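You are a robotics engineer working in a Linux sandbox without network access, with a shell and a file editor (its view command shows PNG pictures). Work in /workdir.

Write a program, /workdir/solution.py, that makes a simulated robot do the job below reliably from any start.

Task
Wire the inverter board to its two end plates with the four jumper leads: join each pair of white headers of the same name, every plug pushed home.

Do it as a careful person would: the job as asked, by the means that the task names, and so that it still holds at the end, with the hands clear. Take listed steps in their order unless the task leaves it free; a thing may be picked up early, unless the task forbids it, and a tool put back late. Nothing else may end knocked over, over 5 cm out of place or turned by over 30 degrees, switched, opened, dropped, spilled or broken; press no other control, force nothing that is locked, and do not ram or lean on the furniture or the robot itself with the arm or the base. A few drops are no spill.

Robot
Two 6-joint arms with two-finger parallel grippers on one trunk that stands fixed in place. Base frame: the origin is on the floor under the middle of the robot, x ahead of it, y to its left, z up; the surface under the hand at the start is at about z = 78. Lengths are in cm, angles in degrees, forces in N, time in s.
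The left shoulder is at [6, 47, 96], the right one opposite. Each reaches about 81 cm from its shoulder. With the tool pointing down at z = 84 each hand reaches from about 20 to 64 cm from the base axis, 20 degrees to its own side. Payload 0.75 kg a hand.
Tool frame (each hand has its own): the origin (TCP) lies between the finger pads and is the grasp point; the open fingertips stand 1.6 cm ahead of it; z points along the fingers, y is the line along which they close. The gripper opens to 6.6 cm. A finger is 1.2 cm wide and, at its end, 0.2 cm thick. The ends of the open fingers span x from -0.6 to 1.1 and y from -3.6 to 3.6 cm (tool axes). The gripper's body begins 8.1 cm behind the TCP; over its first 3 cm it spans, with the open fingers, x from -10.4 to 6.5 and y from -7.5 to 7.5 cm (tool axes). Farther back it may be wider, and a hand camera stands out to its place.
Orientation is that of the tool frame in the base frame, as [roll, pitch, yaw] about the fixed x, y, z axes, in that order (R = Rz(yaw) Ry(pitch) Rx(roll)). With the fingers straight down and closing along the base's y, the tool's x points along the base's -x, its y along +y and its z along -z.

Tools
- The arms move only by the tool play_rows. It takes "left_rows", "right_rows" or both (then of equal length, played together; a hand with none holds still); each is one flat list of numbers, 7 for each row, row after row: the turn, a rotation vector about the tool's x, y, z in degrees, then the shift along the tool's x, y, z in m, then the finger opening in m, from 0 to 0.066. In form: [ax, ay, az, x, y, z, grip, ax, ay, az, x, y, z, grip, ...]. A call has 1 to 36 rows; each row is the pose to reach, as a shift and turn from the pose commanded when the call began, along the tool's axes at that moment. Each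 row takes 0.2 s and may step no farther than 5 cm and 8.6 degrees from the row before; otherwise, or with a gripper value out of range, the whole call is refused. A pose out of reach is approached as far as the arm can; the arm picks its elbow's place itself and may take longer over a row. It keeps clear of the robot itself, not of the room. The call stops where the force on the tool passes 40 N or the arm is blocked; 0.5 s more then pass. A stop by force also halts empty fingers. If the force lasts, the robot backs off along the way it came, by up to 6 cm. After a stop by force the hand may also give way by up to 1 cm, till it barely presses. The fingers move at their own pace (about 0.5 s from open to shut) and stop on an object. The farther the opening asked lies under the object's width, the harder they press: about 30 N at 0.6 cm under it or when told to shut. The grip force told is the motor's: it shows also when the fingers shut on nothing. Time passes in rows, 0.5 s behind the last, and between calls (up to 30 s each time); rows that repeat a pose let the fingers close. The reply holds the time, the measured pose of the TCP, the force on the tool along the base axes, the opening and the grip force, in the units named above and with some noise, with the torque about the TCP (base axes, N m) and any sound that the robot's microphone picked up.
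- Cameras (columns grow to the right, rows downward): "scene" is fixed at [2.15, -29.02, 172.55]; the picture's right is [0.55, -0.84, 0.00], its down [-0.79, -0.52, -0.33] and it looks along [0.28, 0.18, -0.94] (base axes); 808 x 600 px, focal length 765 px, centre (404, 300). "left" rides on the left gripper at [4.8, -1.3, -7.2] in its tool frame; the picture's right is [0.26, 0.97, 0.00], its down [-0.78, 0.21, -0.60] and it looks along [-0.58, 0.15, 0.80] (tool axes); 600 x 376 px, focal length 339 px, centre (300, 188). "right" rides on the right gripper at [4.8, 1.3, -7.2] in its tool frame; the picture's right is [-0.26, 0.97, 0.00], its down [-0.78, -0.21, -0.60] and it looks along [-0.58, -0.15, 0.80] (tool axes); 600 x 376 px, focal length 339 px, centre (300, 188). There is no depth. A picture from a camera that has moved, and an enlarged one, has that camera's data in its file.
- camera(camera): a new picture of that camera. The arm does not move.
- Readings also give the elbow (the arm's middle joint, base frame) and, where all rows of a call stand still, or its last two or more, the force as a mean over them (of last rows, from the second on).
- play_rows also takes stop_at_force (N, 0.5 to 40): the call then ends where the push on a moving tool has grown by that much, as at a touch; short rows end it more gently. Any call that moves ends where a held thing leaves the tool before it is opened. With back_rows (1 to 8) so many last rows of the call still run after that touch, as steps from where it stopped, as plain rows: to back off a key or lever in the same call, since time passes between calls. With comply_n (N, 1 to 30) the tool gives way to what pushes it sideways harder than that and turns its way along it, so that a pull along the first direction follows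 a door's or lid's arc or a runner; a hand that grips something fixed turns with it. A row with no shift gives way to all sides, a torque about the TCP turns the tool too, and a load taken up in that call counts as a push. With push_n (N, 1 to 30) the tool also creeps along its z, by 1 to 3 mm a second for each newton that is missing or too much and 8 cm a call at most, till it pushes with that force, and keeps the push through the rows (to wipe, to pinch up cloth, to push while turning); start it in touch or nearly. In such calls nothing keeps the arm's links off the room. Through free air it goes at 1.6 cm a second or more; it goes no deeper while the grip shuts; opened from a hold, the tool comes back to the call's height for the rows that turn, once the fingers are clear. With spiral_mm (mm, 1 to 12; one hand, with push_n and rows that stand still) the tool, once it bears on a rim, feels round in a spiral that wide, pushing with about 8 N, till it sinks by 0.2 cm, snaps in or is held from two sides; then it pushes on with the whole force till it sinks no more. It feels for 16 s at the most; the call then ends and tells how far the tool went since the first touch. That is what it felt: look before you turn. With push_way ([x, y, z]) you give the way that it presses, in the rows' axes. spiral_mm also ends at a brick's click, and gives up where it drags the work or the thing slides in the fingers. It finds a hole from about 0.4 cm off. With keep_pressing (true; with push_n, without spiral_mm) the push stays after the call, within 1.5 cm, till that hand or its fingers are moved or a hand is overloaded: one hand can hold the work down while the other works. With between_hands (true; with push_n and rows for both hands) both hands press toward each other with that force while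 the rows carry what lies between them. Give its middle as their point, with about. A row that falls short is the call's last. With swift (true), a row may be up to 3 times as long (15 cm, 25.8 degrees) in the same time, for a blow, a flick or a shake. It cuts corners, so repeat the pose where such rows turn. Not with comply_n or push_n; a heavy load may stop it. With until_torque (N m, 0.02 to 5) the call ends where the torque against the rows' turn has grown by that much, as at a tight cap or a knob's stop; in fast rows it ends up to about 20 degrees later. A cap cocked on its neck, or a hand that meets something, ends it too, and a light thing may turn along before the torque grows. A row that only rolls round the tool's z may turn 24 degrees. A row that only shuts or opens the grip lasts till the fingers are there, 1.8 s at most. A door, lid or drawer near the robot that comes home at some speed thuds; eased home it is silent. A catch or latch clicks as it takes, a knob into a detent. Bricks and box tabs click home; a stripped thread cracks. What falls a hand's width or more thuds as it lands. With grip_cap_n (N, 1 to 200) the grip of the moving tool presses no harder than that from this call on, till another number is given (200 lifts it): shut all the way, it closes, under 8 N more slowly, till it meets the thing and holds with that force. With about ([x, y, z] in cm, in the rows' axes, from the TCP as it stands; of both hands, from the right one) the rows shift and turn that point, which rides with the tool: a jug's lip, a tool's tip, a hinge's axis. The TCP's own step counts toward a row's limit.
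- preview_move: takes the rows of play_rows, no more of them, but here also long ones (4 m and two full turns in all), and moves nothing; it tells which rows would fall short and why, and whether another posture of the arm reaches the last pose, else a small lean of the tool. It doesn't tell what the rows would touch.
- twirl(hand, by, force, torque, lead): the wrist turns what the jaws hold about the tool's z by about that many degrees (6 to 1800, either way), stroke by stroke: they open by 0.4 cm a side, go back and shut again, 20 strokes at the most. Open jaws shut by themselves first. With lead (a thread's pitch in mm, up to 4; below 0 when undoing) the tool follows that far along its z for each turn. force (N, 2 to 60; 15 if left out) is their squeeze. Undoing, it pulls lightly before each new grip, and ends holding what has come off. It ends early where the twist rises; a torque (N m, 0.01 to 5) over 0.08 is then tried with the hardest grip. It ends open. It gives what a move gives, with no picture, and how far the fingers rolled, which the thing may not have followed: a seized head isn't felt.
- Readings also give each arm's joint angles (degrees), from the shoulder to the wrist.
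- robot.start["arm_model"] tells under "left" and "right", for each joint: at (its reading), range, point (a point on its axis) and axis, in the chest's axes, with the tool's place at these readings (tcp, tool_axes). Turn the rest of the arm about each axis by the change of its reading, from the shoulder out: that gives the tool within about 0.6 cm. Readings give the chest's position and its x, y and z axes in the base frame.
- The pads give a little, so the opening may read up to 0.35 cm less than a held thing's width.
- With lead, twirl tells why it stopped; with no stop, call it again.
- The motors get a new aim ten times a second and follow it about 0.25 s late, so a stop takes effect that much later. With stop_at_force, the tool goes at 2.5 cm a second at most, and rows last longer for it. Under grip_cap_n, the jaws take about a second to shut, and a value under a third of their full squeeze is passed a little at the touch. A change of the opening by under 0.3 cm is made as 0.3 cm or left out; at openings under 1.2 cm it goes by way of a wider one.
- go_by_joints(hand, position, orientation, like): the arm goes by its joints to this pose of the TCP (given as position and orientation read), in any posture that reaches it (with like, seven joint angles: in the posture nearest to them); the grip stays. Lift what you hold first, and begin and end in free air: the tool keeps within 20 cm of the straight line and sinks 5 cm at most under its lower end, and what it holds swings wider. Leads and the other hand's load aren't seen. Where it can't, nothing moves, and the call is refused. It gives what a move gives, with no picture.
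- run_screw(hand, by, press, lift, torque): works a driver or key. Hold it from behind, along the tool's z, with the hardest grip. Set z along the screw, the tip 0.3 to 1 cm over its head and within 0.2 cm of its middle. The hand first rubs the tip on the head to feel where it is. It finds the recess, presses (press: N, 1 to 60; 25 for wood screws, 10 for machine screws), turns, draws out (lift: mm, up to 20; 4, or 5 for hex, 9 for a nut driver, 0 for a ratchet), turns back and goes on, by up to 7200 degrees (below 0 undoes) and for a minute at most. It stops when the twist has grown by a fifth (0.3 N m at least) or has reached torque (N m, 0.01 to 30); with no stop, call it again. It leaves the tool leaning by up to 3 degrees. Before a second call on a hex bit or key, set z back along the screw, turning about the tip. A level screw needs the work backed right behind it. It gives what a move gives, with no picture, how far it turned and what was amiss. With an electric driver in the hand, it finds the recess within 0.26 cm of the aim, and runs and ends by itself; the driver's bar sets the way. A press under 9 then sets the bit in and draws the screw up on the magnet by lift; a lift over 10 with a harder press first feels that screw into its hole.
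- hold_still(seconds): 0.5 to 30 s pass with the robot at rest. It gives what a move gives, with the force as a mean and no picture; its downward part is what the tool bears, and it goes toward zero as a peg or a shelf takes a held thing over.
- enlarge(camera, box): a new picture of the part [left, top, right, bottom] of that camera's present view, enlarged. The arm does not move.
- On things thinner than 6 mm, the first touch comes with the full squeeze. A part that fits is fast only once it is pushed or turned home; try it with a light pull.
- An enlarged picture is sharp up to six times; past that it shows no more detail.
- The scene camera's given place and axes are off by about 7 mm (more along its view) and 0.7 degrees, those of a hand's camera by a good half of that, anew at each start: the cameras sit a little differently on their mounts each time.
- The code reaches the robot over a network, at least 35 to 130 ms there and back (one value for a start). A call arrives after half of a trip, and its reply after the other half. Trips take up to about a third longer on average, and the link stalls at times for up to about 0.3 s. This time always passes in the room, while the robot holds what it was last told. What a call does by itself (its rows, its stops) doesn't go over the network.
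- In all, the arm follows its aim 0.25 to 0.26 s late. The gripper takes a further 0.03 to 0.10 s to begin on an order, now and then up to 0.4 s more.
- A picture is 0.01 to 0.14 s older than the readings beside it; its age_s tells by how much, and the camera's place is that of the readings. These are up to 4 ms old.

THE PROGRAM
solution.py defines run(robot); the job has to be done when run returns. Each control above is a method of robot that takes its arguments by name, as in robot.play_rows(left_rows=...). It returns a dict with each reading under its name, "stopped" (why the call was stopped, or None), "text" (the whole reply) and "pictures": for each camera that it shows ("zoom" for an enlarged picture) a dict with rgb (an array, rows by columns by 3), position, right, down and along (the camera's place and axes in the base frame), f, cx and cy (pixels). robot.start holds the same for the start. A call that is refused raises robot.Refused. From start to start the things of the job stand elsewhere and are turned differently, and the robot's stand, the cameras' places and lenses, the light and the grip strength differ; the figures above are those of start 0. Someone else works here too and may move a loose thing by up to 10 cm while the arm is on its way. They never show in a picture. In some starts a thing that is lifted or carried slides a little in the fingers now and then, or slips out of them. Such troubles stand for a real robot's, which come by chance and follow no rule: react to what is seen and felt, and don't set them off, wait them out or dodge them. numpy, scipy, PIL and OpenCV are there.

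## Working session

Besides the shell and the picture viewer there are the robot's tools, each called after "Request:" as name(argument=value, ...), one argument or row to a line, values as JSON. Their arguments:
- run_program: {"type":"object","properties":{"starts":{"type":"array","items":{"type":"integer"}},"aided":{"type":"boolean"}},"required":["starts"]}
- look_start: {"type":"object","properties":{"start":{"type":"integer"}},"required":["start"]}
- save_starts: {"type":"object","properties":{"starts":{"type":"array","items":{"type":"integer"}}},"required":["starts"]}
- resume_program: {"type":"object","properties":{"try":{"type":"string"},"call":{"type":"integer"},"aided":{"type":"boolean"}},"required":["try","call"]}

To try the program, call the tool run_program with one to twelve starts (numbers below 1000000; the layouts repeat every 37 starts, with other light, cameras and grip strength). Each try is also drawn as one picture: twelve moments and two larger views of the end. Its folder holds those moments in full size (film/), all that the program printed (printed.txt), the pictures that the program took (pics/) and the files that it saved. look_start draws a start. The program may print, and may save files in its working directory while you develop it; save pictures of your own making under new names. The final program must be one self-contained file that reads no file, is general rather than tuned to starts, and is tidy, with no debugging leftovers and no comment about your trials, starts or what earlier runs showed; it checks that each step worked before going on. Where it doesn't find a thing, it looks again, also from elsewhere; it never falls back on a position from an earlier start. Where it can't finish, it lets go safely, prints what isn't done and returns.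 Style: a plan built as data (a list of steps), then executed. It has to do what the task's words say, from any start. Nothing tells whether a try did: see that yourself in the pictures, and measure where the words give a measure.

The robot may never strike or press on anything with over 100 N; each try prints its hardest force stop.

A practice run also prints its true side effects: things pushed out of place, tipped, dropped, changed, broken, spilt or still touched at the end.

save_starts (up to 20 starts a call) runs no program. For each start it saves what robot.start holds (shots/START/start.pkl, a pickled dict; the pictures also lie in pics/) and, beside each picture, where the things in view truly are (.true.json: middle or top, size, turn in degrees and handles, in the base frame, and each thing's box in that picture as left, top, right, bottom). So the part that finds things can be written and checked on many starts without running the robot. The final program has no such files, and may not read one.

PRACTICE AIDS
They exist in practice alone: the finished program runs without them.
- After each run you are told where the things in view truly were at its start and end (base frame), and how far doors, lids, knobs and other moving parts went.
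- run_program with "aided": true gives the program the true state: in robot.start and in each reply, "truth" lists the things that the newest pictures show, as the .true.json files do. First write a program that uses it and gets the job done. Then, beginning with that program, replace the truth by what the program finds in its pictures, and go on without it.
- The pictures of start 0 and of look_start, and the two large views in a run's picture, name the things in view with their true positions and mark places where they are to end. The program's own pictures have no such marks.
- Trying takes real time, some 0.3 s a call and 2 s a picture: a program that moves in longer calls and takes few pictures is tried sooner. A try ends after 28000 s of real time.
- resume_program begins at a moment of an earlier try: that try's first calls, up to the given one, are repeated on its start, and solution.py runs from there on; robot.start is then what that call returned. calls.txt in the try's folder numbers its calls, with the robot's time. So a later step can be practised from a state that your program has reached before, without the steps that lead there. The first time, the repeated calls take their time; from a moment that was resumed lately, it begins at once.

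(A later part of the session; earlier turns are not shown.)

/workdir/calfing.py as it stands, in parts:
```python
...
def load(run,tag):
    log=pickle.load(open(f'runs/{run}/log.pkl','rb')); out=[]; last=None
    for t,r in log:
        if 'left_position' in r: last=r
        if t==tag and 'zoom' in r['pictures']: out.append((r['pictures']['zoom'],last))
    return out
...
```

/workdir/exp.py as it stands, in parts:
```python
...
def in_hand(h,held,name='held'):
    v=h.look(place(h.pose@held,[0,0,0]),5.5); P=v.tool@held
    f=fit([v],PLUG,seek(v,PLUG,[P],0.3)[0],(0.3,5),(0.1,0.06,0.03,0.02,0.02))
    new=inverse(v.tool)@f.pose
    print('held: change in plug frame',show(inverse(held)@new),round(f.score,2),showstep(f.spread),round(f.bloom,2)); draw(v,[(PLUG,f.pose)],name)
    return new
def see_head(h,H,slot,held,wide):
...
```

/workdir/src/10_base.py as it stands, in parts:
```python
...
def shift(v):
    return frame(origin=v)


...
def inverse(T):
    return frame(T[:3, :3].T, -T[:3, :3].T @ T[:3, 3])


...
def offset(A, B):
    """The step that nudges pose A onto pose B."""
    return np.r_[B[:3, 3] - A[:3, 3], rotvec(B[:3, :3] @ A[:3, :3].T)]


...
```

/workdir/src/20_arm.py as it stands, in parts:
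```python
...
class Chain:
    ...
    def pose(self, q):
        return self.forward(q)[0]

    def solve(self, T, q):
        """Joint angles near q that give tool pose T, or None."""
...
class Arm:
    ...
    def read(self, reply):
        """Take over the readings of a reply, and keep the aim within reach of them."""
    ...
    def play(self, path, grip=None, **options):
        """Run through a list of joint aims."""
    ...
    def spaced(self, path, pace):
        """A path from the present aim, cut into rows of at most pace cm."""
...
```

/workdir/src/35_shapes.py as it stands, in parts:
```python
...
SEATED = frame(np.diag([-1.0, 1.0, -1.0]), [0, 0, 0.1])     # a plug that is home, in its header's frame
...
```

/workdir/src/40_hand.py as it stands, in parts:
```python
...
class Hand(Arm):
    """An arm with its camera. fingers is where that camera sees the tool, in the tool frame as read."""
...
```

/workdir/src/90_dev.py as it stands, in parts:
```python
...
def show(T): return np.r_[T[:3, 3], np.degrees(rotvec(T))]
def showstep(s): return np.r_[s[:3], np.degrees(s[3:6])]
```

```bash
cd /workdir; ls; ls runs; wc -l src/* exp.py; cat build.sh; cat src/10_base.py src/20_arm.py
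```

```text
an1.py
an2.py
build.sh
cal.py
calfing.py
calhead.py
calplug.py
exp.py
kin.py
lib0.py
mont.py
pics
runs
shots
show.py
solution.py
src
start0
tmp
002_start1
004_start0
005_start0
005_start1
006_start0
007_start0
008_start1
009_start0
010_start0
011_start12
011_start19
011_start24
011_start4
012_start0
   70 src/10_base.py
  161 src/20_arm.py
  228 src/30_vision.py
   36 src/35_shapes.py
   39 src/40_hand.py
   47 src/90_dev.py
   63 exp.py
  644 total
#!/bin/bash
cd /workdir; cat src/[1-8]*.py src/90_dev.py ${1:-exp.py} > solution.py
import itertools

import cv2
import numpy as np
from scipy.spatial.transform import Rotation

X, Y, Z = np.eye(3)
BENCH = 78.0            # height of the bench top
OPEN = 6.6              # widest finger opening


# ---------------------------------------------------------------- geometry

def unit(v):
    v = np.asarray(v, float)
    return v / np.linalg.norm(v, axis=-1, keepdims=True)


def frame(axes=np.eye(3), origin=(0, 0, 0)):
    """A 4x4 pose from its axes (columns) and its origin."""
    T = np.eye(4)
    T[:3, :3], T[:3, 3] = axes, origin
    return T


def shift(v):
    return frame(origin=v)


def turn(axis, degrees):
    return frame(Rotation.from_rotvec(unit(axis) * np.radians(degrees)).as_matrix())


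def inverse(T):
    return frame(T[:3, :3].T, -T[:3, :3].T @ T[:3, 3])


def place(T, points):
    return np.asarray(points, float) @ T[:3, :3].T + T[:3, 3]


def rotvec(R):
    return Rotation.from_matrix(R[:3, :3]).as_rotvec()


def nudge(T, step):
    """T moved by step[:3] and turned about its own origin by step[3:] (base axes, radians)."""
    return frame(Rotation.from_rotvec(step[3:6]).as_matrix() @ T[:3, :3], T[:3, 3] + step[:3])


def offset(A, B):
    """The step that nudges pose A onto pose B."""
    return np.r_[B[:3, 3] - A[:3, 3], rotvec(B[:3, :3] @ A[:3, :3].T)]


def gap(A, B):
    """Distance (cm) and angle (degrees) between two poses."""
    step = offset(A, B)
    return np.linalg.norm(step[:3]), np.degrees(np.linalg.norm(step[3:]))


def axes_from(x, z):
    """Right-handed axes with the given z and an x as near to the given one as may be."""
    z = unit(z)
    y = unit(np.cross(z, x))
    return np.c_[np.cross(y, z), y, z]


class Trouble(Exception):
    """A step did not work."""


# ---------------------------------------------------------------- arms

class Chain:
    """Kinematics of one arm, from the robot's own arm model."""
    JOINTS = [0, 1, 3, 4, 5, 6]
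    WEIGHT = np.array([1, 1, 1, 15, 15, 15.0])

    def __init__(self, start, side):
        model = start['arm_model'][side]
        chest = frame(np.array(start['chest axes']).T, start['chest position'])
        self.rest = np.radians(model['at'])[self.JOINTS]
        self.limits = np.radians(model['range'])[self.JOINTS]
        self.points = place(chest, model['point'])[self.JOINTS]
        self.axes = unit(np.array(model['axis'])[self.JOINTS] @ chest[:3, :3].T)
        tool_axes = Rotation.from_matrix(np.array(model['tool_axes']).T).as_matrix()
        self.tool = chest @ frame(tool_axes, model['tcp'])

    def forward(self, q):
        """Tool pose and Jacobian at joint angles q."""
        T, points, axes = np.eye(4), [], []
        turns = Rotation.from_rotvec(self.axes * (q - self.rest)[:, None]).as_matrix()
        for point, axis, R in zip(self.points, self.axes, turns):
            points.append(place(T, point))
            axes.append(T[:3, :3] @ axis)
            T = T @ frame(R, point - R @ point)
        T = T @ self.tool
        return T, np.vstack([np.cross(axes, T[:3, 3] - np.array(points)).T, np.transpose(axes)])

    def pose(self, q):
        return self.forward(q)[0]

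    def solve(self, T, q):
        """Joint angles near q that give tool pose T, or None."""
        for _ in range(40):
            now, J = self.forward(q)
            error, J = offset(now, T) * self.WEIGHT, J * self.WEIGHT[:, None]
            if np.linalg.norm(error) < 1e-3:
                return q
            step = np.linalg.solve(J.T @ J + 0.05 * np.eye(6), J.T @ error)
            q = q + step / max(1.0, np.abs(step).max() / 0.4)
        return None

    def margin(self, q):
        """Degrees left to the nearest joint limit."""
        return np.degrees(np.minimum(q - self.limits[:, 0], self.limits[:, 1] - q).min())

    def posture(self, T):
        """The usual posture (elbow up, wrist not flipped) for tool pose T, or None."""
        wrist = place(T, [0, 0, -20]) - self.points[0]
        heading = np.arctan2(wrist[1], wrist[0]) * self.axes[0, 2]
        for roll in (0.0, -1.5, 1.5):
            q = self.solve(T, np.array([heading, 0.6, 1.6, roll, 1.0, 0.0]))
            if q is None:
                continue
            q = (q + np.pi) % (2 * np.pi) - np.pi
            if q[4] < 0:
                q[3:] = (np.array([q[3] + np.pi, -q[4], q[5] + np.pi]) + np.pi) % (2 * np.pi) - np.pi
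            if self.margin(q) > 0:
                return q
        return None

    def carry(self, q, point, target):
        """q with its first three joints changed so that a point of the tool lies at target."""
        q = q.copy()
        for _ in range(20):
            T, J = self.forward(q)
            lever = T[:3, :3] @ point
            error = target - T[:3, 3] - lever
            if np.linalg.norm(error) < 1e-3:
                break
            J = J[:3, :3] + np.cross(J[3:, :3].T, lever).T
            q[:3] += np.linalg.solve(J.T @ J + 0.5 * np.eye(3), J.T @ error)
        return q


class Arm:
    """One arm: its readings, and moves that allow for its soft, sticky joints."""
    TRAIL = np.radians([0.18, 0.7, 0.4, 0.2, 0.3, 0.3])     # how far a joint stops short of its aim
    TIP = np.array([0.25, 0.0, 1.3])                        # the point that paths are laid out for

    def __init__(self, robot, side):
        self.robot, self.side = robot, side
        self.sign = 1 if side == 'left' else -1
        self.chain = Chain(robot.start, side)
        self.aim = None
        self.read(robot.start)
        self.grip = min(self.width, OPEN)

    def read(self, reply):
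        """Take over the readings of a reply, and keep the aim within reach of them."""
        side = self.side
        self.reply = reply
        self.pose = frame(Rotation.from_euler('xyz', reply[side + '_orientation'], degrees=True).as_matrix(),
                          reply[side + '_position'])
        self.width = reply[side + '_grip_width']
        self.force = np.array(reply[side + '_contact_force'])
        rough = np.radians(reply[side + '_joint angles'])[Chain.JOINTS]
        fine = self.chain.solve(self.pose, rough)
        self.q = fine if fine is not None and np.abs(fine - rough).max() < 0.02 else rough
        if self.aim is None:
            self.aim = self.q.copy()
        return reply

    def play(self, path, grip=None, **options):
        """Run through a list of joint aims."""
        if grip is not None:
            self.grip = grip
        for first in range(0, len(path), 36):
            part = path[first:first + 36]
            back = inverse(self.chain.pose(self.aim))
            rows = []
            for q in part:
                step = back @ self.chain.pose(q)
                rows += [*np.degrees(rotvec(step)), *step[:3, 3] / 100, self.grip / 100]
            reply = self.read(self.robot.play_rows(**{self.side + '_rows': [float(v) for v in rows]}, **options))
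            self.aim = part[-1].copy()
            if reply['stopped'] or 'push_n' in options or 'comply_n' in options:
                self.aim = self.q.copy()
                break
        return reply

    def spaced(self, path, pace):
        """A path from the present aim, cut into rows of at most pace cm."""
        rows, last = [], self.aim
        for q in path:
            distance, angle = gap(self.chain.pose(last), self.chain.pose(q))
            count = int(np.ceil(max(distance / pace, angle / min(7.0, 4 * pace),
                                    np.degrees(np.abs(q - last).max()) / 10, 1e-6)))
            rows += list(np.linspace(last, q, count + 1)[1:])
            last = q
        return rows

    def leading(self, q, since):
        """The aim that brings the joints to q when they come from since."""
        return q + self.TRAIL * np.clip((q - since) / np.radians(0.3), -1, 1)

    def route(self, via, q_end):
        """Joint path on which the fingertips follow the points via, then go to posture q_end."""
        points = np.array([place(self.pose, self.TIP), *via, place(self.chain.pose(q_end), self.TIP)])
        lengths = np.r_[0, np.cumsum(np.linalg.norm(np.diff(points, axis=0), axis=1) + 1e-3)]
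        count = int(max(lengths[-1] / 2.5, np.degrees(np.abs(q_end - self.q).max()) / 6)) + 1
        path = []
        for share in np.linspace(0, 1, count + 1)[1:-1]:
            target = [np.interp(share * lengths[-1], lengths, column) for column in points.T]
            path.append(self.chain.carry(self.q + share * (q_end - self.q), self.TIP, target))
        return path + [q_end]

    def go(self, T, via=(), grip=None, pace=3.0, **options):
        """Move the tool to pose T; the wrist turns evenly on the way."""
        near = gap(self.pose, T)[1] < 15
        q_end = self.chain.solve(T, self.q) if near else self.chain.posture(T)
        if q_end is None or self.chain.margin(q_end) < 1:
            raise Trouble(f'the {self.side} hand cannot reach {np.round(T[:3, 3], 1)}')
        path = self.route(via, q_end)
        path[-1] = self.leading(q_end, path[-2] if len(path) > 1 else self.q)
        return self.play(self.spaced(path, pace), grip, **options)

    def set_grip(self, width, **options):
        return self.play([self.aim] * 3, width, **options)
```

```bash
cd /workdir; cat src/30_vision.py src/35_shapes.py src/40_hand.py
```

```text
# ---------------------------------------------------------------- fitting shapes to pictures

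WHITE, BRIGHT = 0, 1        # channels: the least and the greatest of red, green and blue


class View:
    """A picture with its camera. What is found in it is in the base frame as that hand reads it."""

    def __init__(self, picture):
        self.rgb = np.asarray(picture['rgb'], np.float32)
        axes = np.array([picture['right'], picture['down'], picture['along']], float).T
        self.pose = frame(Rotation.from_matrix(axes).as_matrix(), picture['position'])
        self.eye = self.pose[:3, 3]
        self.f = float(picture['f'])
        self.centre = np.array([picture['cx'], picture['cy']], float)
        self.size = np.array(self.rgb.shape[1::-1])
        smooth = cv2.GaussianBlur(self.rgb, (0, 0), 0.7)
        self.channels = [smooth.min(2), smooth.max(2)]
        self.hidden = np.zeros(self.rgb.shape[:2], np.uint8)
        self.slopes = {}

    def local(self, points):
        return (np.asarray(points, float) - self.eye) @ self.pose[:3, :3]

    def pixels(self, points):
        p = self.local(points)
        return self.centre + self.f * p[..., :2] / np.maximum(p[..., 2:], 0.3)

    def rays(self, pixels):
        flat = (np.asarray(pixels, float) - self.centre) / self.f
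        return unit(np.concatenate([flat, np.ones_like(flat[..., :1])], -1)) @ self.pose[:3, :3].T

    def on_level(self, pixels, height):
        rays = self.rays(pixels)
        return self.eye + rays * (height - self.eye[2]) / np.minimum(rays[..., 2:], -1e-3)

    def scale(self, point):
        """Pixels per cm at a point."""
        return self.f / max(self.local(point)[2], 0.3)

    def hide(self, corners, margin=3):
        """Mark the part of the picture that a convex body covers."""
        hull = cv2.convexHull(np.clip(self.pixels(corners), -2e4, 2e4).astype(np.int32))
        cv2.fillConvexPoly(self.hidden, hull, 1)
        cv2.polylines(self.hidden, [hull], True, 1, 2 * margin)

    def shows(self, pixels, border=3):
        inside = np.all((pixels > border) & (pixels < self.size - border), -1)
        u = np.clip(pixels, 0, self.size - 1).astype(int)
        return inside & (self.hidden[u[..., 1], u[..., 0]] == 0)

    def slope(self, channel, blur):
        """The channel's gradient, squashed to a length under one."""
        if (channel, blur) not in self.slopes:
            image = cv2.GaussianBlur(self.channels[channel], (0, 0), blur)
            g = np.dstack([cv2.Sobel(image, -1, 1, 0, scale=1 / 8), cv2.Sobel(image, -1, 0, 1, scale=1 / 8)])
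            g /= np.linalg.norm(g, axis=2, keepdims=True) + 8 / blur
            self.slopes[channel, blur] = g * (self.hidden == 0)[..., None]
        return self.slopes[channel, blur]


def lookup(image, pixels):
    u = (pixels - 0.5).astype(np.float32)
    return cv2.remap(image, u[..., 0], u[..., 1], cv2.INTER_LINEAR, borderMode=cv2.BORDER_REPLICATE)


class Part:
    """A convex piece of a shape, lighter (sign 1) or darker (-1) than what lies round it."""

    def __init__(self, name, corners, channel=WHITE, sign=1, facing=None, behind=(), keep=None):
        self.name, self.corners = name, np.array(corners, float)
        self.channel, self.sign, self.facing, self.behind, self.keep = channel, sign, facing, behind, keep


def block(x, y, z, bevel=0.0):
    """Corners of a box with bevelled edges, given its three ranges."""
    corners = []
    for ends in itertools.product((0, 1), repeat=3):
        corner = np.array([span[end] for span, end in zip((x, y, z), ends)], float)
        inward = bevel * (1 - 2 * np.array(ends))
        corners += [corner + inward * (1 - axis) for axis in np.eye(3)] if bevel else [corner]
    return np.array(corners)


def outside(hull, pixels, margin):
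    """Which pixels lie farther than margin outside a convex polygon."""
    edges = np.roll(hull, -1, 0) - hull
    normals = edges[:, ::-1] * [1, -1] / (np.linalg.norm(edges, axis=1, keepdims=True) + 1e-9)
    normals *= np.sign(np.sum(normals * (hull - hull.mean(0)), 1, keepdims=True))
    return np.max(np.sum((pixels[:, None] - hull) * normals, 2), 1) > margin


class Outline:
    """Points on the edges that a shape at pose T shows in a view, with their light-to-dark normals."""

    def __init__(self, view, shape, T, spacing=4.0):
        hulls, rows = {}, [np.zeros((0, 7))]
        for part in shape:
            world = place(T, part.corners)
            flat = view.pixels(world)
            if view.local(world)[:, 2].min() < 1.5 or (flat.max(0) < 0).any() or (flat.min(0) > view.size).any():
                continue
            if part.facing is not None and unit(view.eye - world[0]) @ T[:3, :3] @ part.facing < 0.12:
                continue
            order = cv2.convexHull(flat.astype(np.float32), returnPoints=False).ravel()
            hulls[part.name] = part.corners[order], flat[order]
        for index, part in enumerate(shape):
            if part.name not in hulls:
                continue
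            corners, flat = hulls[part.name]
            along = np.roll(flat, -1, 0) - flat
            lengths = np.linalg.norm(along, axis=1)
            counts = np.where(lengths > 4, np.clip(lengths // spacing, 1, 60), 0).astype(int)
            edge = np.repeat(np.arange(len(flat)), counts)
            if not len(edge):
                continue
            share = np.concatenate([(np.arange(n) + 0.75) / (n + 0.5) for n in counts])[:, None]
            points = corners[edge] + share * (np.roll(corners, -1, 0) - corners)[edge]
            normals = along[edge, ::-1] * [1, -1] / lengths[edge, None]
            normals *= part.sign * np.sign(np.sum(normals * (flat[edge] - flat.mean(0)), 1, keepdims=True))
            pixels = view.pixels(place(T, points))
            good = view.shows(pixels)
            for name in part.behind:
                if name in hulls:
                    good &= outside(hulls[name][1], pixels, 1.5)
            if part.keep:
                good &= part.keep(points)
            rows.append(np.c_[points, normals, np.full((len(edge), 2), [part.channel, index])][good])
        table = np.vstack(rows)
        self.view, self.points, self.normals = view, table[:, :3], table[:, 3:5]
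        self.channel, self.part = table[:, 5].astype(int), table[:, 6].astype(int)
        self.pixels = view.pixels(place(T, self.points))

    def measure(self, reach):
        """For each point, how far along its normal the picture's edge lies (nan where there is none)."""
        if not len(self.points):
            return np.zeros(0)
        steps = np.arange(-reach - 1.5, reach + 1.51, 0.5)
        line = self.pixels[:, None] + self.normals[:, None] * steps[:, None]
        side = self.normals[:, None, ::-1] * [1, -1]
        profile = np.zeros(line.shape[:2])
        for channel in np.unique(self.channel):
            rows = self.channel == channel
            profile[rows] = sum(lookup(self.view.channels[channel], line[rows] + k * side[rows]) for k in (-1.5, 0, 1.5)) / 3
        drop, steps = (profile[:, :-4] - profile[:, 4:]) / 2, steps[2:-2]
        before, here, after = drop[:, :-2], drop[:, 1:-1], drop[:, 2:]
        merit = np.where((here >= before) & (here > after) & (here > 2.0), np.sqrt(np.abs(here)), 0)
        merit = merit * np.exp(-0.5 * (steps[1:-1] / reach) ** 2)
        best = np.arange(len(drop)), merit.argmax(1)
        fine = 0.25 * (before[best] - after[best]) / np.minimum(before[best] - 2 * here[best] + after[best], -1e-6)
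        return np.where(merit[best] > 0, steps[1:-1][best[1]] + fine, np.nan)

    def slide(self, reach, blur):
        """The shift in the picture that best lays the outline on edges, and how well (0 to 1)."""
        reach = int(reach)
        total = np.zeros((2 * reach + 1, 2 * reach + 1), np.float32)
        for channel in np.unique(self.channel):
            slope = np.pad(self.view.slope(channel, blur), ((reach, reach), (reach, reach), (0, 0)))
            rows = self.channel == channel
            for (u, v), normal in zip(self.pixels[rows].astype(int), self.normals[rows].astype(np.float32)):
                total += np.maximum(-slope[v:v + 2 * reach + 1, u:u + 2 * reach + 1] @ normal, 0) ** 2
        v, u = np.unravel_index(total.argmax(), total.shape)
        return np.array([u - reach, v - reach], float), total[v, u] / (len(self.points) + 10)


class Fit:
    """A pose found by fit(), with the share of each part's outline that lies on edges."""

    def __init__(self, pose, shape, parts, hits, spread):
        self.pose, self.spread = pose, spread
        self.count = len(hits)
        self.score = hits.sum() / (len(hits) + 5)
        self.parts = {shape[i].name: (hits[parts == i].mean(), int(np.sum(parts == i))) for i in np.unique(parts)}

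    def support(self, name):
        return self.parts.get(name, (0.0, 0))[0]


def fit(views, shape, T, sigma, reaches, prior=None, axes=np.eye(3)):
    """Move a shape from pose T onto the edges in the views.

    reaches are the search widths (cm) of the rounds; sigma (cm, degrees; along axes) ties the pose to prior.
    """
    prior = T if prior is None else prior
    sigma = np.r_[np.ones(3) * sigma[0], np.radians(np.ones(3) * sigma[1])]
    tie = np.kron(np.eye(2), axes.T) / sigma[:, None]
    bloom, normal = 0.0, np.eye(7)
    for reach in reaches:
        seen = []
        for view in views:
            outline = Outline(view, shape, T)
            width = max(2.0, reach * view.scale(T[:3, 3]))
            found = outline.measure(width)
            good = np.isfinite(found)
            edges = outline.pixels[good] + outline.normals[good] * found[good, None]
            seen.append((view, outline.points[good], outline.normals[good], edges, max(0.5, width / 4)))
        for _ in range(4):
            rows, wants = [np.c_[tie, np.zeros(6)], np.eye(7)[6:] / 0.3], [tie @ offset(T, prior), [-bloom / 0.3]]
            for view, points, normals, edges, noise in seen:
                world = place(T, points)
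                p = view.local(world)
                pull = np.c_[normals, -np.sum(normals * p[:, :2], 1) / p[:, 2]] * view.f / p[:, 2:] @ view.pose[:3, :3].T
                miss = np.sum((edges - view.pixels(world)) * normals, 1) - bloom
                weight = 1 / (1 + (miss / noise / 1.5) ** 2) / (2 * noise)
                rows.append(np.c_[pull, np.cross(world - T[:3, 3], pull), np.ones(len(p))] * weight[:, None])
                wants.append(miss * weight)
            A = np.vstack(rows)
            normal = A.T @ A
            step = np.linalg.solve(normal, A.T @ np.concatenate(wants))
            T, bloom = nudge(T, step), bloom + step[6]
    outlines = [Outline(view, shape, T) for view in views]
    hits = np.concatenate([np.abs(outline.measure(2.5) - bloom) < 1.0 for outline in outlines])
    spread = np.sqrt(np.diag(np.linalg.inv(normal)))
    result = Fit(T, shape, np.concatenate([outline.part for outline in outlines]), hits, spread)
    result.bloom = bloom
    return result


def seek(view, shape, poses, reach, keep=1):
    """The best few of these poses, each first slid across the view by up to reach cm."""
    ranked = []
    for T in poses:
        scale = view.scale(T[:3, 3])
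        move, merit = Outline(view, shape, T, 6.0).slide(min(reach * scale, 150), 1.5)
        ranked.append((merit, shift(view.pose[:3, :2] @ move / scale) @ T))
    return [T for _, T in sorted(ranked, key=lambda entry: -entry[0])[:keep]]


# ---------------------------------------------------------------- the parts' shapes

# A plug's x is its key side (the one with the stripe and the rib), its z points to its tip.
PLUG_BODY = block((-0.436, 0.436), (-0.55, 0.55), (-1.0, 0.1), 0.06)
PLUG_NOSE = np.vstack([block((-0.32, 0.32), (-0.48, 0.48), (0.1, 0.9)), block((-0.32, 0.32), (-0.41, 0.41), (0.9, 1.0))])
PLUG = [Part('body', PLUG_BODY, behind=['nose']),
        Part('nose', PLUG_NOSE, behind=['body']),
        Part('stripe', block((0.447, 0.447), (-0.187, 0.187), (-0.931, 0.045)), sign=-1, facing=X)]

# The jig's z is up and its x points away from the robot; its origin is on the line of the headers' mouths.
SLOTS = np.array([18.0, 14.0, 8.0, 4.0, -4.0, -8.0, -14.0, -18.0])
RIM = 2.4                                                   # height of the mouths over the bench
HEADER = block((-0.614, 0.484), (-0.644, 0.644), (-1.015, 0.0), 0.02)
MOUTH = block((-0.35, 0.33), (-0.49, 0.49), (-0.015, -0.015))
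LABEL = block((-2.477, -1.471), (-1.5, 1.5), (-1.8, -1.8))
SEATED = frame(np.diag([-1.0, 1.0, -1.0]), [0, 0, 0.1])     # a plug that is home, in its header's frame


def jig_shape(origin):
    """Headers and labels, with the mouth at y = origin as their origin."""
    parts = []
    for slot, y in enumerate(SLOTS - origin):
        parts += [Part(('header', slot), HEADER + y * Y), Part(('label', slot), LABEL + y * Y, BRIGHT)]
    return parts


def finger_corners(width, side, length):
    """The last length cm of one finger, in the tool frame."""
    return [[x, side * (width / 2 + y), 1.6 - back] for back in (0, length)
            for x in (-0.25 - 0.354 * back, 0.75 + 0.188 * back) for y in (0.095 * back, 0.166 + 0.454 * back)]


def finger_shape(width):
    return [Part(side, finger_corners(width, side, 2.0), BRIGHT, -1, keep=lambda p: p[:, 2] > -0.35) for side in (1, -1)]


# ---------------------------------------------------------------- a hand with its camera

class Hand(Arm):
    """An arm with its camera. fingers is where that camera sees the tool, in the tool frame as read."""
    PICTURE = np.array([600.0, 376.0])

    def __init__(self, robot, side):
        super().__init__(robot, side)
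        self.camera = inverse(self.pose) @ View(robot.start['pictures'][side]).pose
        self.focal = robot.start['pictures'][side]['f']
        self.fingers = np.eye(4)

    def look(self, at=None, zoom=1.0, mask=True):
        """A new view; with at and zoom, enlarged round that point."""
        if at is None:
            view = View(self.robot.camera(camera=self.side)['pictures'][self.side])
        else:
            p = place(inverse(self.pose @ self.camera), at)
            size = self.PICTURE / zoom
            corner = np.clip(self.PICTURE / 2 + self.focal * p[:2] / p[2] - size / 2, 0, self.PICTURE - size)
            box = [float(v) for v in (*corner, *(corner + size))]
            view = View(self.robot.enlarge(camera=self.side, box=box)['pictures']['zoom'])
        view.tool = view.pose @ inverse(self.camera)
        if mask:
            for side in (1, -1):
                view.hide(place(view.tool @ self.fingers, finger_corners(self.width, side, 6.0)))
        return view

    def find_fingers(self):
        """Measure where the camera sees the fingertips; the bench has to be behind them."""
        view = self.look(place(self.pose, [0.25, 0, 1.2]), 2.2, mask=False)
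        shape = finger_shape(self.width)
        ray = unit(view.tool[:3, 3] - view.eye)
        starts = seek(view, shape, [shift(ray * d) @ view.tool for d in np.arange(-0.9, 1.0, 0.3)], 1.0, keep=2)
        best = max((fit([view], shape, T, (1.0, 0.4), (0.1, 0.06, 0.03, 0.02)) for T in starts), key=lambda f: f.score)
        self.fingers = inverse(view.tool) @ best.pose
        return best, view
```

```bash
cd /workdir; cat src/90_dev.py exp.py mont.py show.py; ls runs/012_start0; cat runs/012_start0/printed.txt
```

```text
# ================= dev only
import pickle, time, traceback
np.set_printoptions(precision=2, suppress=True, linewidth=200)
LOG = []
def note(tag, **kw): LOG.append((tag, kw))
class Spy:
    def __init__(s, robot):
        s._r = robot; s.start = robot.start; s.Refused = robot.Refused; s.n = 0; s.tag = ''
        LOG.append(('start', dict(robot.start)))
    def __getattr__(s, name):
        f = getattr(s._r, name)
        def call(**kw):
            r = f(**kw); s.n += 1
            d = {k: v for k, v in r.items() if k != 'truth'}
            d['call'] = s.n; d['name'] = name; d['args'] = {k: v for k, v in kw.items()}
            if 'truth' in r: d['truth'] = [t for t in r['truth'] if 'jumper' in t['name']]
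            LOG.append((s.tag or name, d))
            return r
        return call
def dev(body):
    def run(robot):
        spy = Spy(robot)
        try:
            body(spy)
        except Exception:
            traceback.print_exc()
        finally:
            pickle.dump(LOG, open('log.pkl', 'wb'))
    return run
def tool(d, u, a):
    a = np.radians(a); z = -np.cos(a) * u + np.sin(a) * d; x = np.sin(a) * u + np.cos(a) * d
    return np.c_[x, np.cross(z, x), z]
def draw(view, items, name=None):
    im = view.rgb[:, :, ::-1].astype(np.uint8).copy()
    im[view.hidden > 0] = im[view.hidden > 0] * 0.7 + np.array([60, 0, 0])
    for shape, T in items:
        o = Outline(view, shape, T); d = o.measure(2.5)
        for u, e in zip(o.pixels, d):
            cv2.circle(im, (int((u[0] - 0.5) * 8), int((u[1] - 0.5) * 8)), 6, (255, 0, 255) if abs(e) < 1.2 else (0, 255, 255), -1, cv2.LINE_AA, 3)
    if name:
        draw.n = getattr(draw, 'n', 0) + 1
        cv2.imwrite(f'dbg_{draw.n:03d}_{name}.png', im)
    return im
def show(T): return np.r_[T[:3, 3], np.degrees(rotvec(T))]
def showstep(s): return np.r_[s[:3], np.degrees(s[3:6])]
def grasp_of(a, u=-0.02, d=-0.47):
    G=frame(tool(Z,X,a)); G[:3,3]=np.array([u,0,d])-G[:3,:3]@[0.25,0,1.6]; return G
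def see_plug(h,P,wide):
    v=h.look(P[:3,3],2.5 if wide else 4.5)
    ray=unit(P[:3,3]-v.eye)
    hyp=[shift(ray*d)@P@turn(X,r) for d in ((-1,0,1) if wide else (0,)) for r in ((-6,0,6) if wide else (0,))]
    f=max((fit([v],PLUG,T,(1,6),(0.12,0.08,0.04,0.02,0.02)) for T in seek(v,PLUG,hyp,1.6 if wide else 0.5,2)),key=lambda f:f.score)
    print('plug',showstep(offset(P,f.pose)),round(f.score,2),showstep(f.spread),round(f.bloom,2)); draw(v,[(PLUG,f.pose)],'plug')
    return f.pose
def in_hand(h,held,name='held'):
    v=h.look(place(h.pose@held,[0,0,0]),5.5); P=v.tool@held
    f=fit([v],PLUG,seek(v,PLUG,[P],0.3)[0],(0.3,5),(0.1,0.06,0.03,0.02,0.02))
    new=inverse(v.tool)@f.pose
    print('held: change in plug frame',show(inverse(held)@new),round(f.score,2),showstep(f.spread),round(f.bloom,2)); draw(v,[(PLUG,f.pose)],name)
    return new
def see_head(h,H,slot,held,wide):
    shape=jig_shape(SLOTS[slot]); vs=[h.look()]+[h.look(H[:3,3]-Z*0.5,3.5)]*(not wide)
    for v in vs:
        if held is not None:
            for c in (PLUG_BODY,PLUG_NOSE): v.hide(place(v.tool@held,c))
    v=vs[0]; ray=unit(H[:3,3]-v.eye)
    hyp=[shift(ray*d)@nudge(H,np.r_[0,0,0,ray*np.radians(r)]) for d in ((-1.2,-0.6,0,0.6,1.2) if wide else (0,)) for r in ((-4,-2,0,2,4) if wide else (0,))]
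    f=max((fit([v],shape,T,(1,4),(0.2,0.15,0.1,0.06,0.03)) for T in seek(v,shape,hyp,2 if wide else 0.5,3)),key=lambda f:f.score)
    if not wide: f=fit(vs,shape,f.pose,(0.5,1),(0.05,0.03,0.02))
    print('head',showstep(offset(H,f.pose)),'abs',show(f.pose),round(f.score,2),showstep(f.spread),round(f.bloom,2))
    for v in vs: draw(v,[(shape,f.pose)],'head')
    return f.pose
def settle(h,T,tol=0.1,n=4):
    for i in range(n):
        h.go(T,pace=1.0); e=offset(h.pose,T)
        if np.linalg.norm(e[:3])<tol: break
    print('settle',i,showstep(e))
@dev
def run(robot):
    L,R=Hand(robot,'left'),Hand(robot,'right'); h=L; a=40
    R.go(frame(tool(-X,Z,0),[28,-38,106]))
    P=frame(axes_from(Z,turn(Z,3)[:3,:3]@Y),[29.8,9.6,78.44]); G=grasp_of(a)
    h.go(shift(Z*5)@P@G,grip=3.0)
    f,v=h.find_fingers(); print('fingers',show(h.fingers),f.score); draw(v,[(finger_shape(h.width),f.pose)],'fing')
    GT=G@inverse(h.fingers)
    P=see_plug(h,P,True)
    h.go(shift(Z*2)@P@GT,grip=2.2); P=see_plug(h,P,False)
    settle(h,shift(Z*1)@P@GT); P=see_plug(h,P,False)
    settle(h,P@GT); P=see_plug(h,P,False)
    print('tool in plug, vs wanted',show(inverse(P)@h.pose@inverse(GT)))
    held=inverse(h.pose)@P
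    r=h.set_grip(0.0); print('grip',h.width,r['left_grasp_force'])
    held=in_hand(h,held)
    h.go(shift(Z*4)@h.pose); print('grip',h.width,h.reply['left_grasp_force'])
    held=in_hand(h,held)
    robot.tag='scene'; robot.enlarge(camera='scene',box=[200,120,500,340]); robot.tag=''
    slot=0; H=frame(np.eye(3),[39.2,-13.3+SLOTS[slot],80.4])
    h.go(shift([-2,0,4])@H@SEATED@inverse(held))
    robot.tag='scene'; robot.enlarge(camera='scene',box=[200,120,500,340]); robot.tag=''
    held=in_hand(h,held)
    H=see_head(h,H,slot,held,True)
    h.go(shift([0,0,2.2])@H@SEATED@inverse(held)); H=see_head(h,H,slot,held,False)
    for i in range(3):
        settle(h,shift([0,0,1.15])@H@SEATED@inverse(held),0.05); H=see_head(h,H,slot,held,False); held=in_hand(h,held)
        print('plug vs seat',show(inverse(H)@h.pose@held@inverse(SEATED)))
    print('call',robot.n)
    pickle.dump((H,held,h.fingers,h.aim),open('/workdir/tmp/state.pkl','wb'))
    robot.tag='scene'; robot.enlarge(camera='scene',box=[200,120,500,340]); robot.tag=''
import sys, cv2, numpy as np
def montage(files, out, cols=3, scale=1.0, labels=None):
    ims=[]
    for i,f in enumerate(files):
        im=cv2.imread(f) if isinstance(f,str) else f
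        if scale!=1: im=cv2.resize(im,None,fx=scale,fy=scale,interpolation=cv2.INTER_AREA if scale<1 else cv2.INTER_CUBIC)
        im=im.copy()
        lab=labels[i] if labels else (f[-28:] if isinstance(f,str) else str(i))
        cv2.putText(im,lab,(3,14),cv2.FONT_HERSHEY_SIMPLEX,0.45,(0,0,0),3); cv2.putText(im,lab,(3,14),cv2.FONT_HERSHEY_SIMPLEX,0.45,(0,255,255),1)
        ims.append(im)
    h=max(i.shape[0] for i in ims); w=max(i.shape[1] for i in ims)
    rows=(len(ims)+cols-1)//cols
    M=np.zeros((rows*h,cols*w,3),np.uint8)
    for i,im in enumerate(ims):
        M[(i//cols)*h:(i//cols)*h+im.shape[0],(i%cols)*w:(i%cols)*w+im.shape[1]]=im
    cv2.imwrite(out,M)
if __name__=='__main__':
    montage(sys.argv[4:],sys.argv[1],int(sys.argv[2]),float(sys.argv[3]))
import sys,pickle,cv2
from mont import montage
def pics(run,tag=None):
    log=pickle.load(open(f'runs/{run}/log.pkl','rb')); out=[]
    for i,(t,r) in enumerate(log):
        if isinstance(r,dict) and r.get('pictures') and (tag is None or t in tag.split(',')):
            for c,p in r['pictures'].items(): out.append((i,t,p))
    return out
if __name__=='__main__':
    L=pics(sys.argv[1],None if sys.argv[2]=='all' else sys.argv[2])
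    if len(sys.argv)>5: L=eval('L['+sys.argv[5]+']')
    montage([p['rgb'][:,:,::-1].copy() for _,_,p in L],'tmp/m1.png',int(sys.argv[3]),float(sys.argv[4]),[f'{i} {t}' for i,t,_ in L])
calls.txt
dbg_001_fing.png
dbg_002_plug.png
dbg_003_plug.png
dbg_004_plug.png
dbg_005_plug.png
dbg_006_held.png
dbg_007_held.png
dbg_008_held.png
dbg_009_head.png
dbg_010_head.png
dbg_011_head.png
dbg_012_head.png
dbg_013_head.png
dbg_014_held.png
dbg_015_head.png
dbg_016_head.png
dbg_017_held.png
dbg_018_head.png
dbg_019_head.png
dbg_020_held.png
film
film.png
log.pkl
pics
printed.txt
solution.py
fingers [-0.41 -0.    0.36  0.02 -0.09  0.28] 0.9308176100628931
plug [-0.13 -0.21 -0.95 -0.31  0.21  2.24] 0.93 [0.   0.01 0.05 0.64 0.46 0.25] 0.17
plug [ 0.03  0.01  0.06 -0.08  0.15  0.08] 0.95 [0.   0.   0.01 0.22 0.16 0.09] 0.01
settle 0 [ 0.03  0.08 -0.03  0.31  0.3   0.18]
plug [ 0.02  0.03  0.01 -0.03  0.03  0.06] 0.95 [0.   0.   0.01 0.21 0.16 0.08] -0.0
settle 3 [-0.06 -0.03 -0.23  0.   -0.    0.09]
plug [-0.02 -0.02 -0.01 -0.05 -0.02 -0.02] 0.95 [0.   0.   0.01 0.2  0.15 0.08] -0.04
tool in plug, vs wanted [ 0.24  0.09  0.04 -0.07  0.05  0.02]
grip 0.95 29.9
held: change in plug frame [ 0.04  0.12  0.14 -0.04  0.15 -0.16] 0.92 [0.   0.   0.02 0.22 0.28 0.14] -0.11
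grip 0.95 30.4
held: change in plug frame [-0.01  0.    0.   -0.01  0.01  0.08] 0.92 [0.   0.   0.01 0.22 0.23 0.11] -0.16
held: change in plug frame [-0.01  0.    0.   -0.34  0.03  0.48] 0.88 [0.01 0.   0.   0.12 0.22 0.24] -0.15
head [ 0.16  0.79  0.15 -1.64  0.42  2.15] abs [39.36  5.49 80.55 -1.64  0.42  2.15] 0.91 [0.07 0.02 0.04 0.67 2.24 1.23] 0.24
head [ 0.08 -0.01  0.05 -0.24  0.59  0.01] abs [39.44  5.48 80.6  -1.86  1.01  2.16] 0.98 [0.02 0.   0.01 0.15 0.43 0.23] 0.12
settle 3 [ 0.03 -0.06  0.08 -0.25 -0.06  0.09]
head [-0.01  0.04  0.    0.24  0.14  0.17] abs [39.43  5.52 80.61 -1.62  1.15  2.33] 0.97 [0.01 0.   0.01 0.12 0.3  0.16] 0.19
held: change in plug frame [ 0.01 -0.   -0.    0.15  0.08 -0.23] 0.84 [0.02 0.   0.   0.14 0.25 0.29] -0.07
plug vs seat [-0.06 -0.    1.06 -0.13  0.   -0.02]
settle 2 [0.01 0.   0.05 0.13 0.01 0.02]
head [-0.   -0.01 -0.   -0.02  0.03 -0.04] abs [39.43  5.51 80.61 -1.65  1.18  2.3 ] 0.97 [0.01 0.   0.01 0.12 0.31 0.15] 0.18
held: change in plug frame [ 0.01 -0.   -0.    0.08  0.06 -0.16] 0.87 [0.01 0.   0.   0.13 0.23 0.27] -0.02
plug vs seat [-0.05 -0.03  1.11 -0.19  0.03  0.18]
settle 1 [-0.01  0.    0.02  0.31  0.08 -0.23]
head [ 0.02  0.01 -0.01 -0.1   0.23  0.01] abs [39.45  5.52 80.6  -1.74  1.41  2.31] 0.98 [0.01 0.   0.01 0.12 0.29 0.16] 0.21
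held: change in plug frame [-0.02  0.    0.   -0.11 -0.25  0.28] 0.93 [0.01 0.   0.   0.12 0.21 0.24] -0.1
plug vs seat [-0.01 -0.05  1.13 -0.12 -0.56 -0.08]
call 44
```

View /workdir/runs/012_start0/film.png

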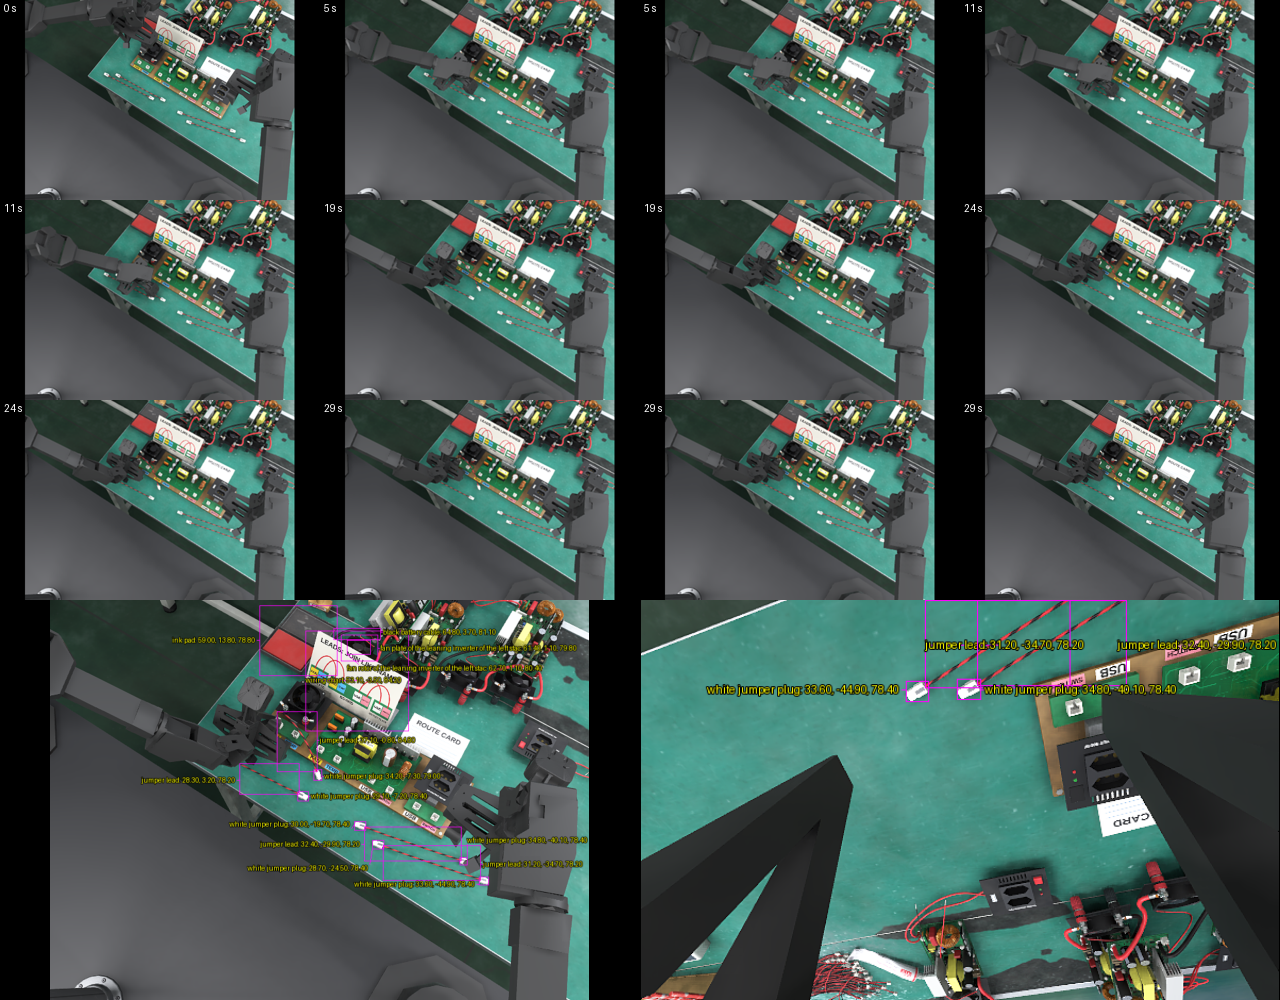

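```bash
cd /workdir; python3 mont.py tmp/m1.png 3 0.8 runs/012_start0/dbg_005_plug.png runs/012_start0/dbg_006_held.png runs/012_start0/dbg_009_head.png runs/012_start0/dbg_018_head.png runs/012_start0/dbg_019_head.png runs/012_start0/dbg_020_held.png; tail -8 runs/012_start0/calls.txt | cut -c1-200
```

```text
38 26.6 s enlarge
39 26.8 s enlarge
40 27.6 s play_rows
41 28.4 s play_rows
42 28.4 s camera
43 28.5 s enlarge
44 28.7 s enlarge
45 28.8 s enlarge
```

View /workdir/tmp/m1.png

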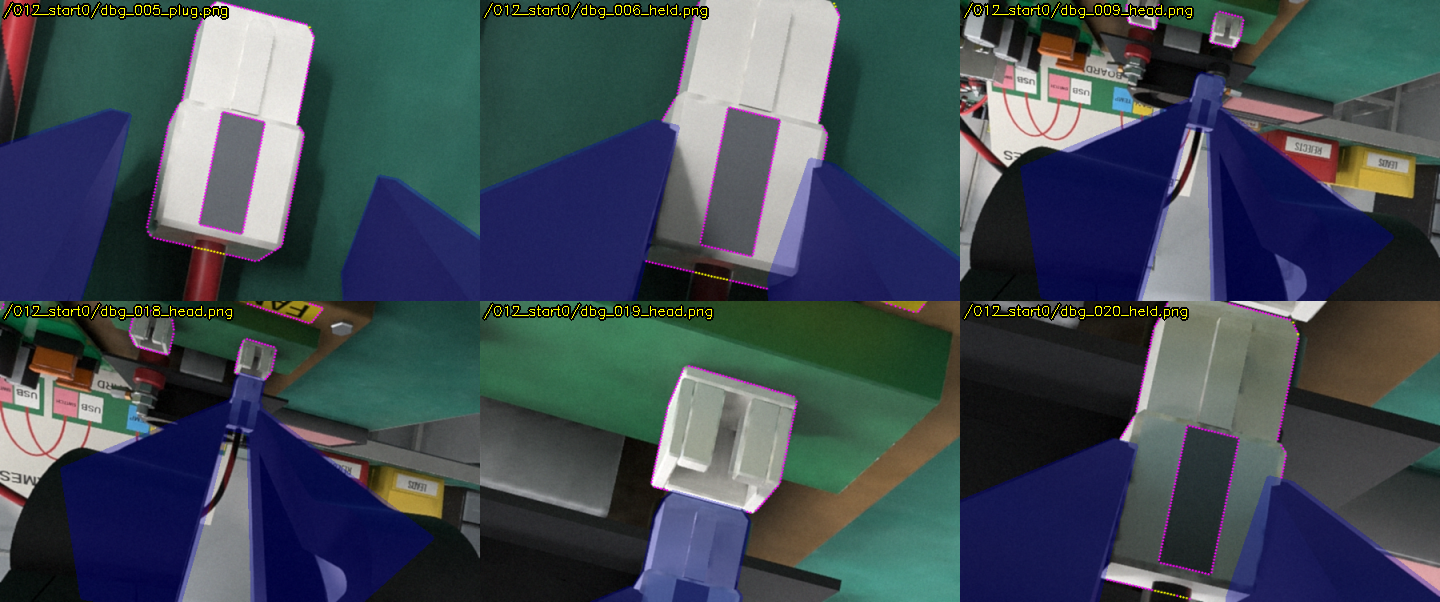

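```bash
cd /workdir; python3 - <<'E'
s=open('exp.py').read()
open('proto.py','w').write(s[:s.index('@dev')])
E
cat > e1.py <<'E'
@dev
def run(robot):
    H,held,fingers,aim=pickle.load(open('/workdir/tmp/state.pkl','rb'))
    log=pickle.load(open('/workdir/runs/012_start0/log.pkl','rb'))
    start=log[0][1]; last=[r for t,r in log if isinstance(r,dict) and 'left_position' in r][-1]
    robot.start=start
    h=Hand(robot,'left'); h.read(robot.hold_still(seconds=0.5)); h.aim=aim; h.fingers=fingers; h.grip=0.0
    def state(tag):
        nonlocal H,held
        H=see_head(h,H,0,held,False); held=in_hand(h,held)
        print('>>',tag,'plug vs seat',show(inverse(H)@h.pose@held@inverse(SEATED)),'aim-pose',showstep(offset(h.pose,h.chain.pose(h.aim))),'F',h.force, h.reply['stopped'], [l for l in h.reply['text'].split('\n') if 'sound' in l or 'click' in l])
    state('begin')
    A=h.chain.pose(h.aim)
    for d in (0.3,0.6,0.9,1.2,1.5,1.8,2.2,2.6,3.0):
        q=h.chain.solve(shift(-H[:3,2]*d)@A,h.aim)
        r=h.play(h.spaced([q],0.15)); state(f'down {d}')
        if r['stopped']: break
    print(r['text'])
E
cat proto.py e1.py > exp.py; ./build.sh
```

```text
(no output)
```

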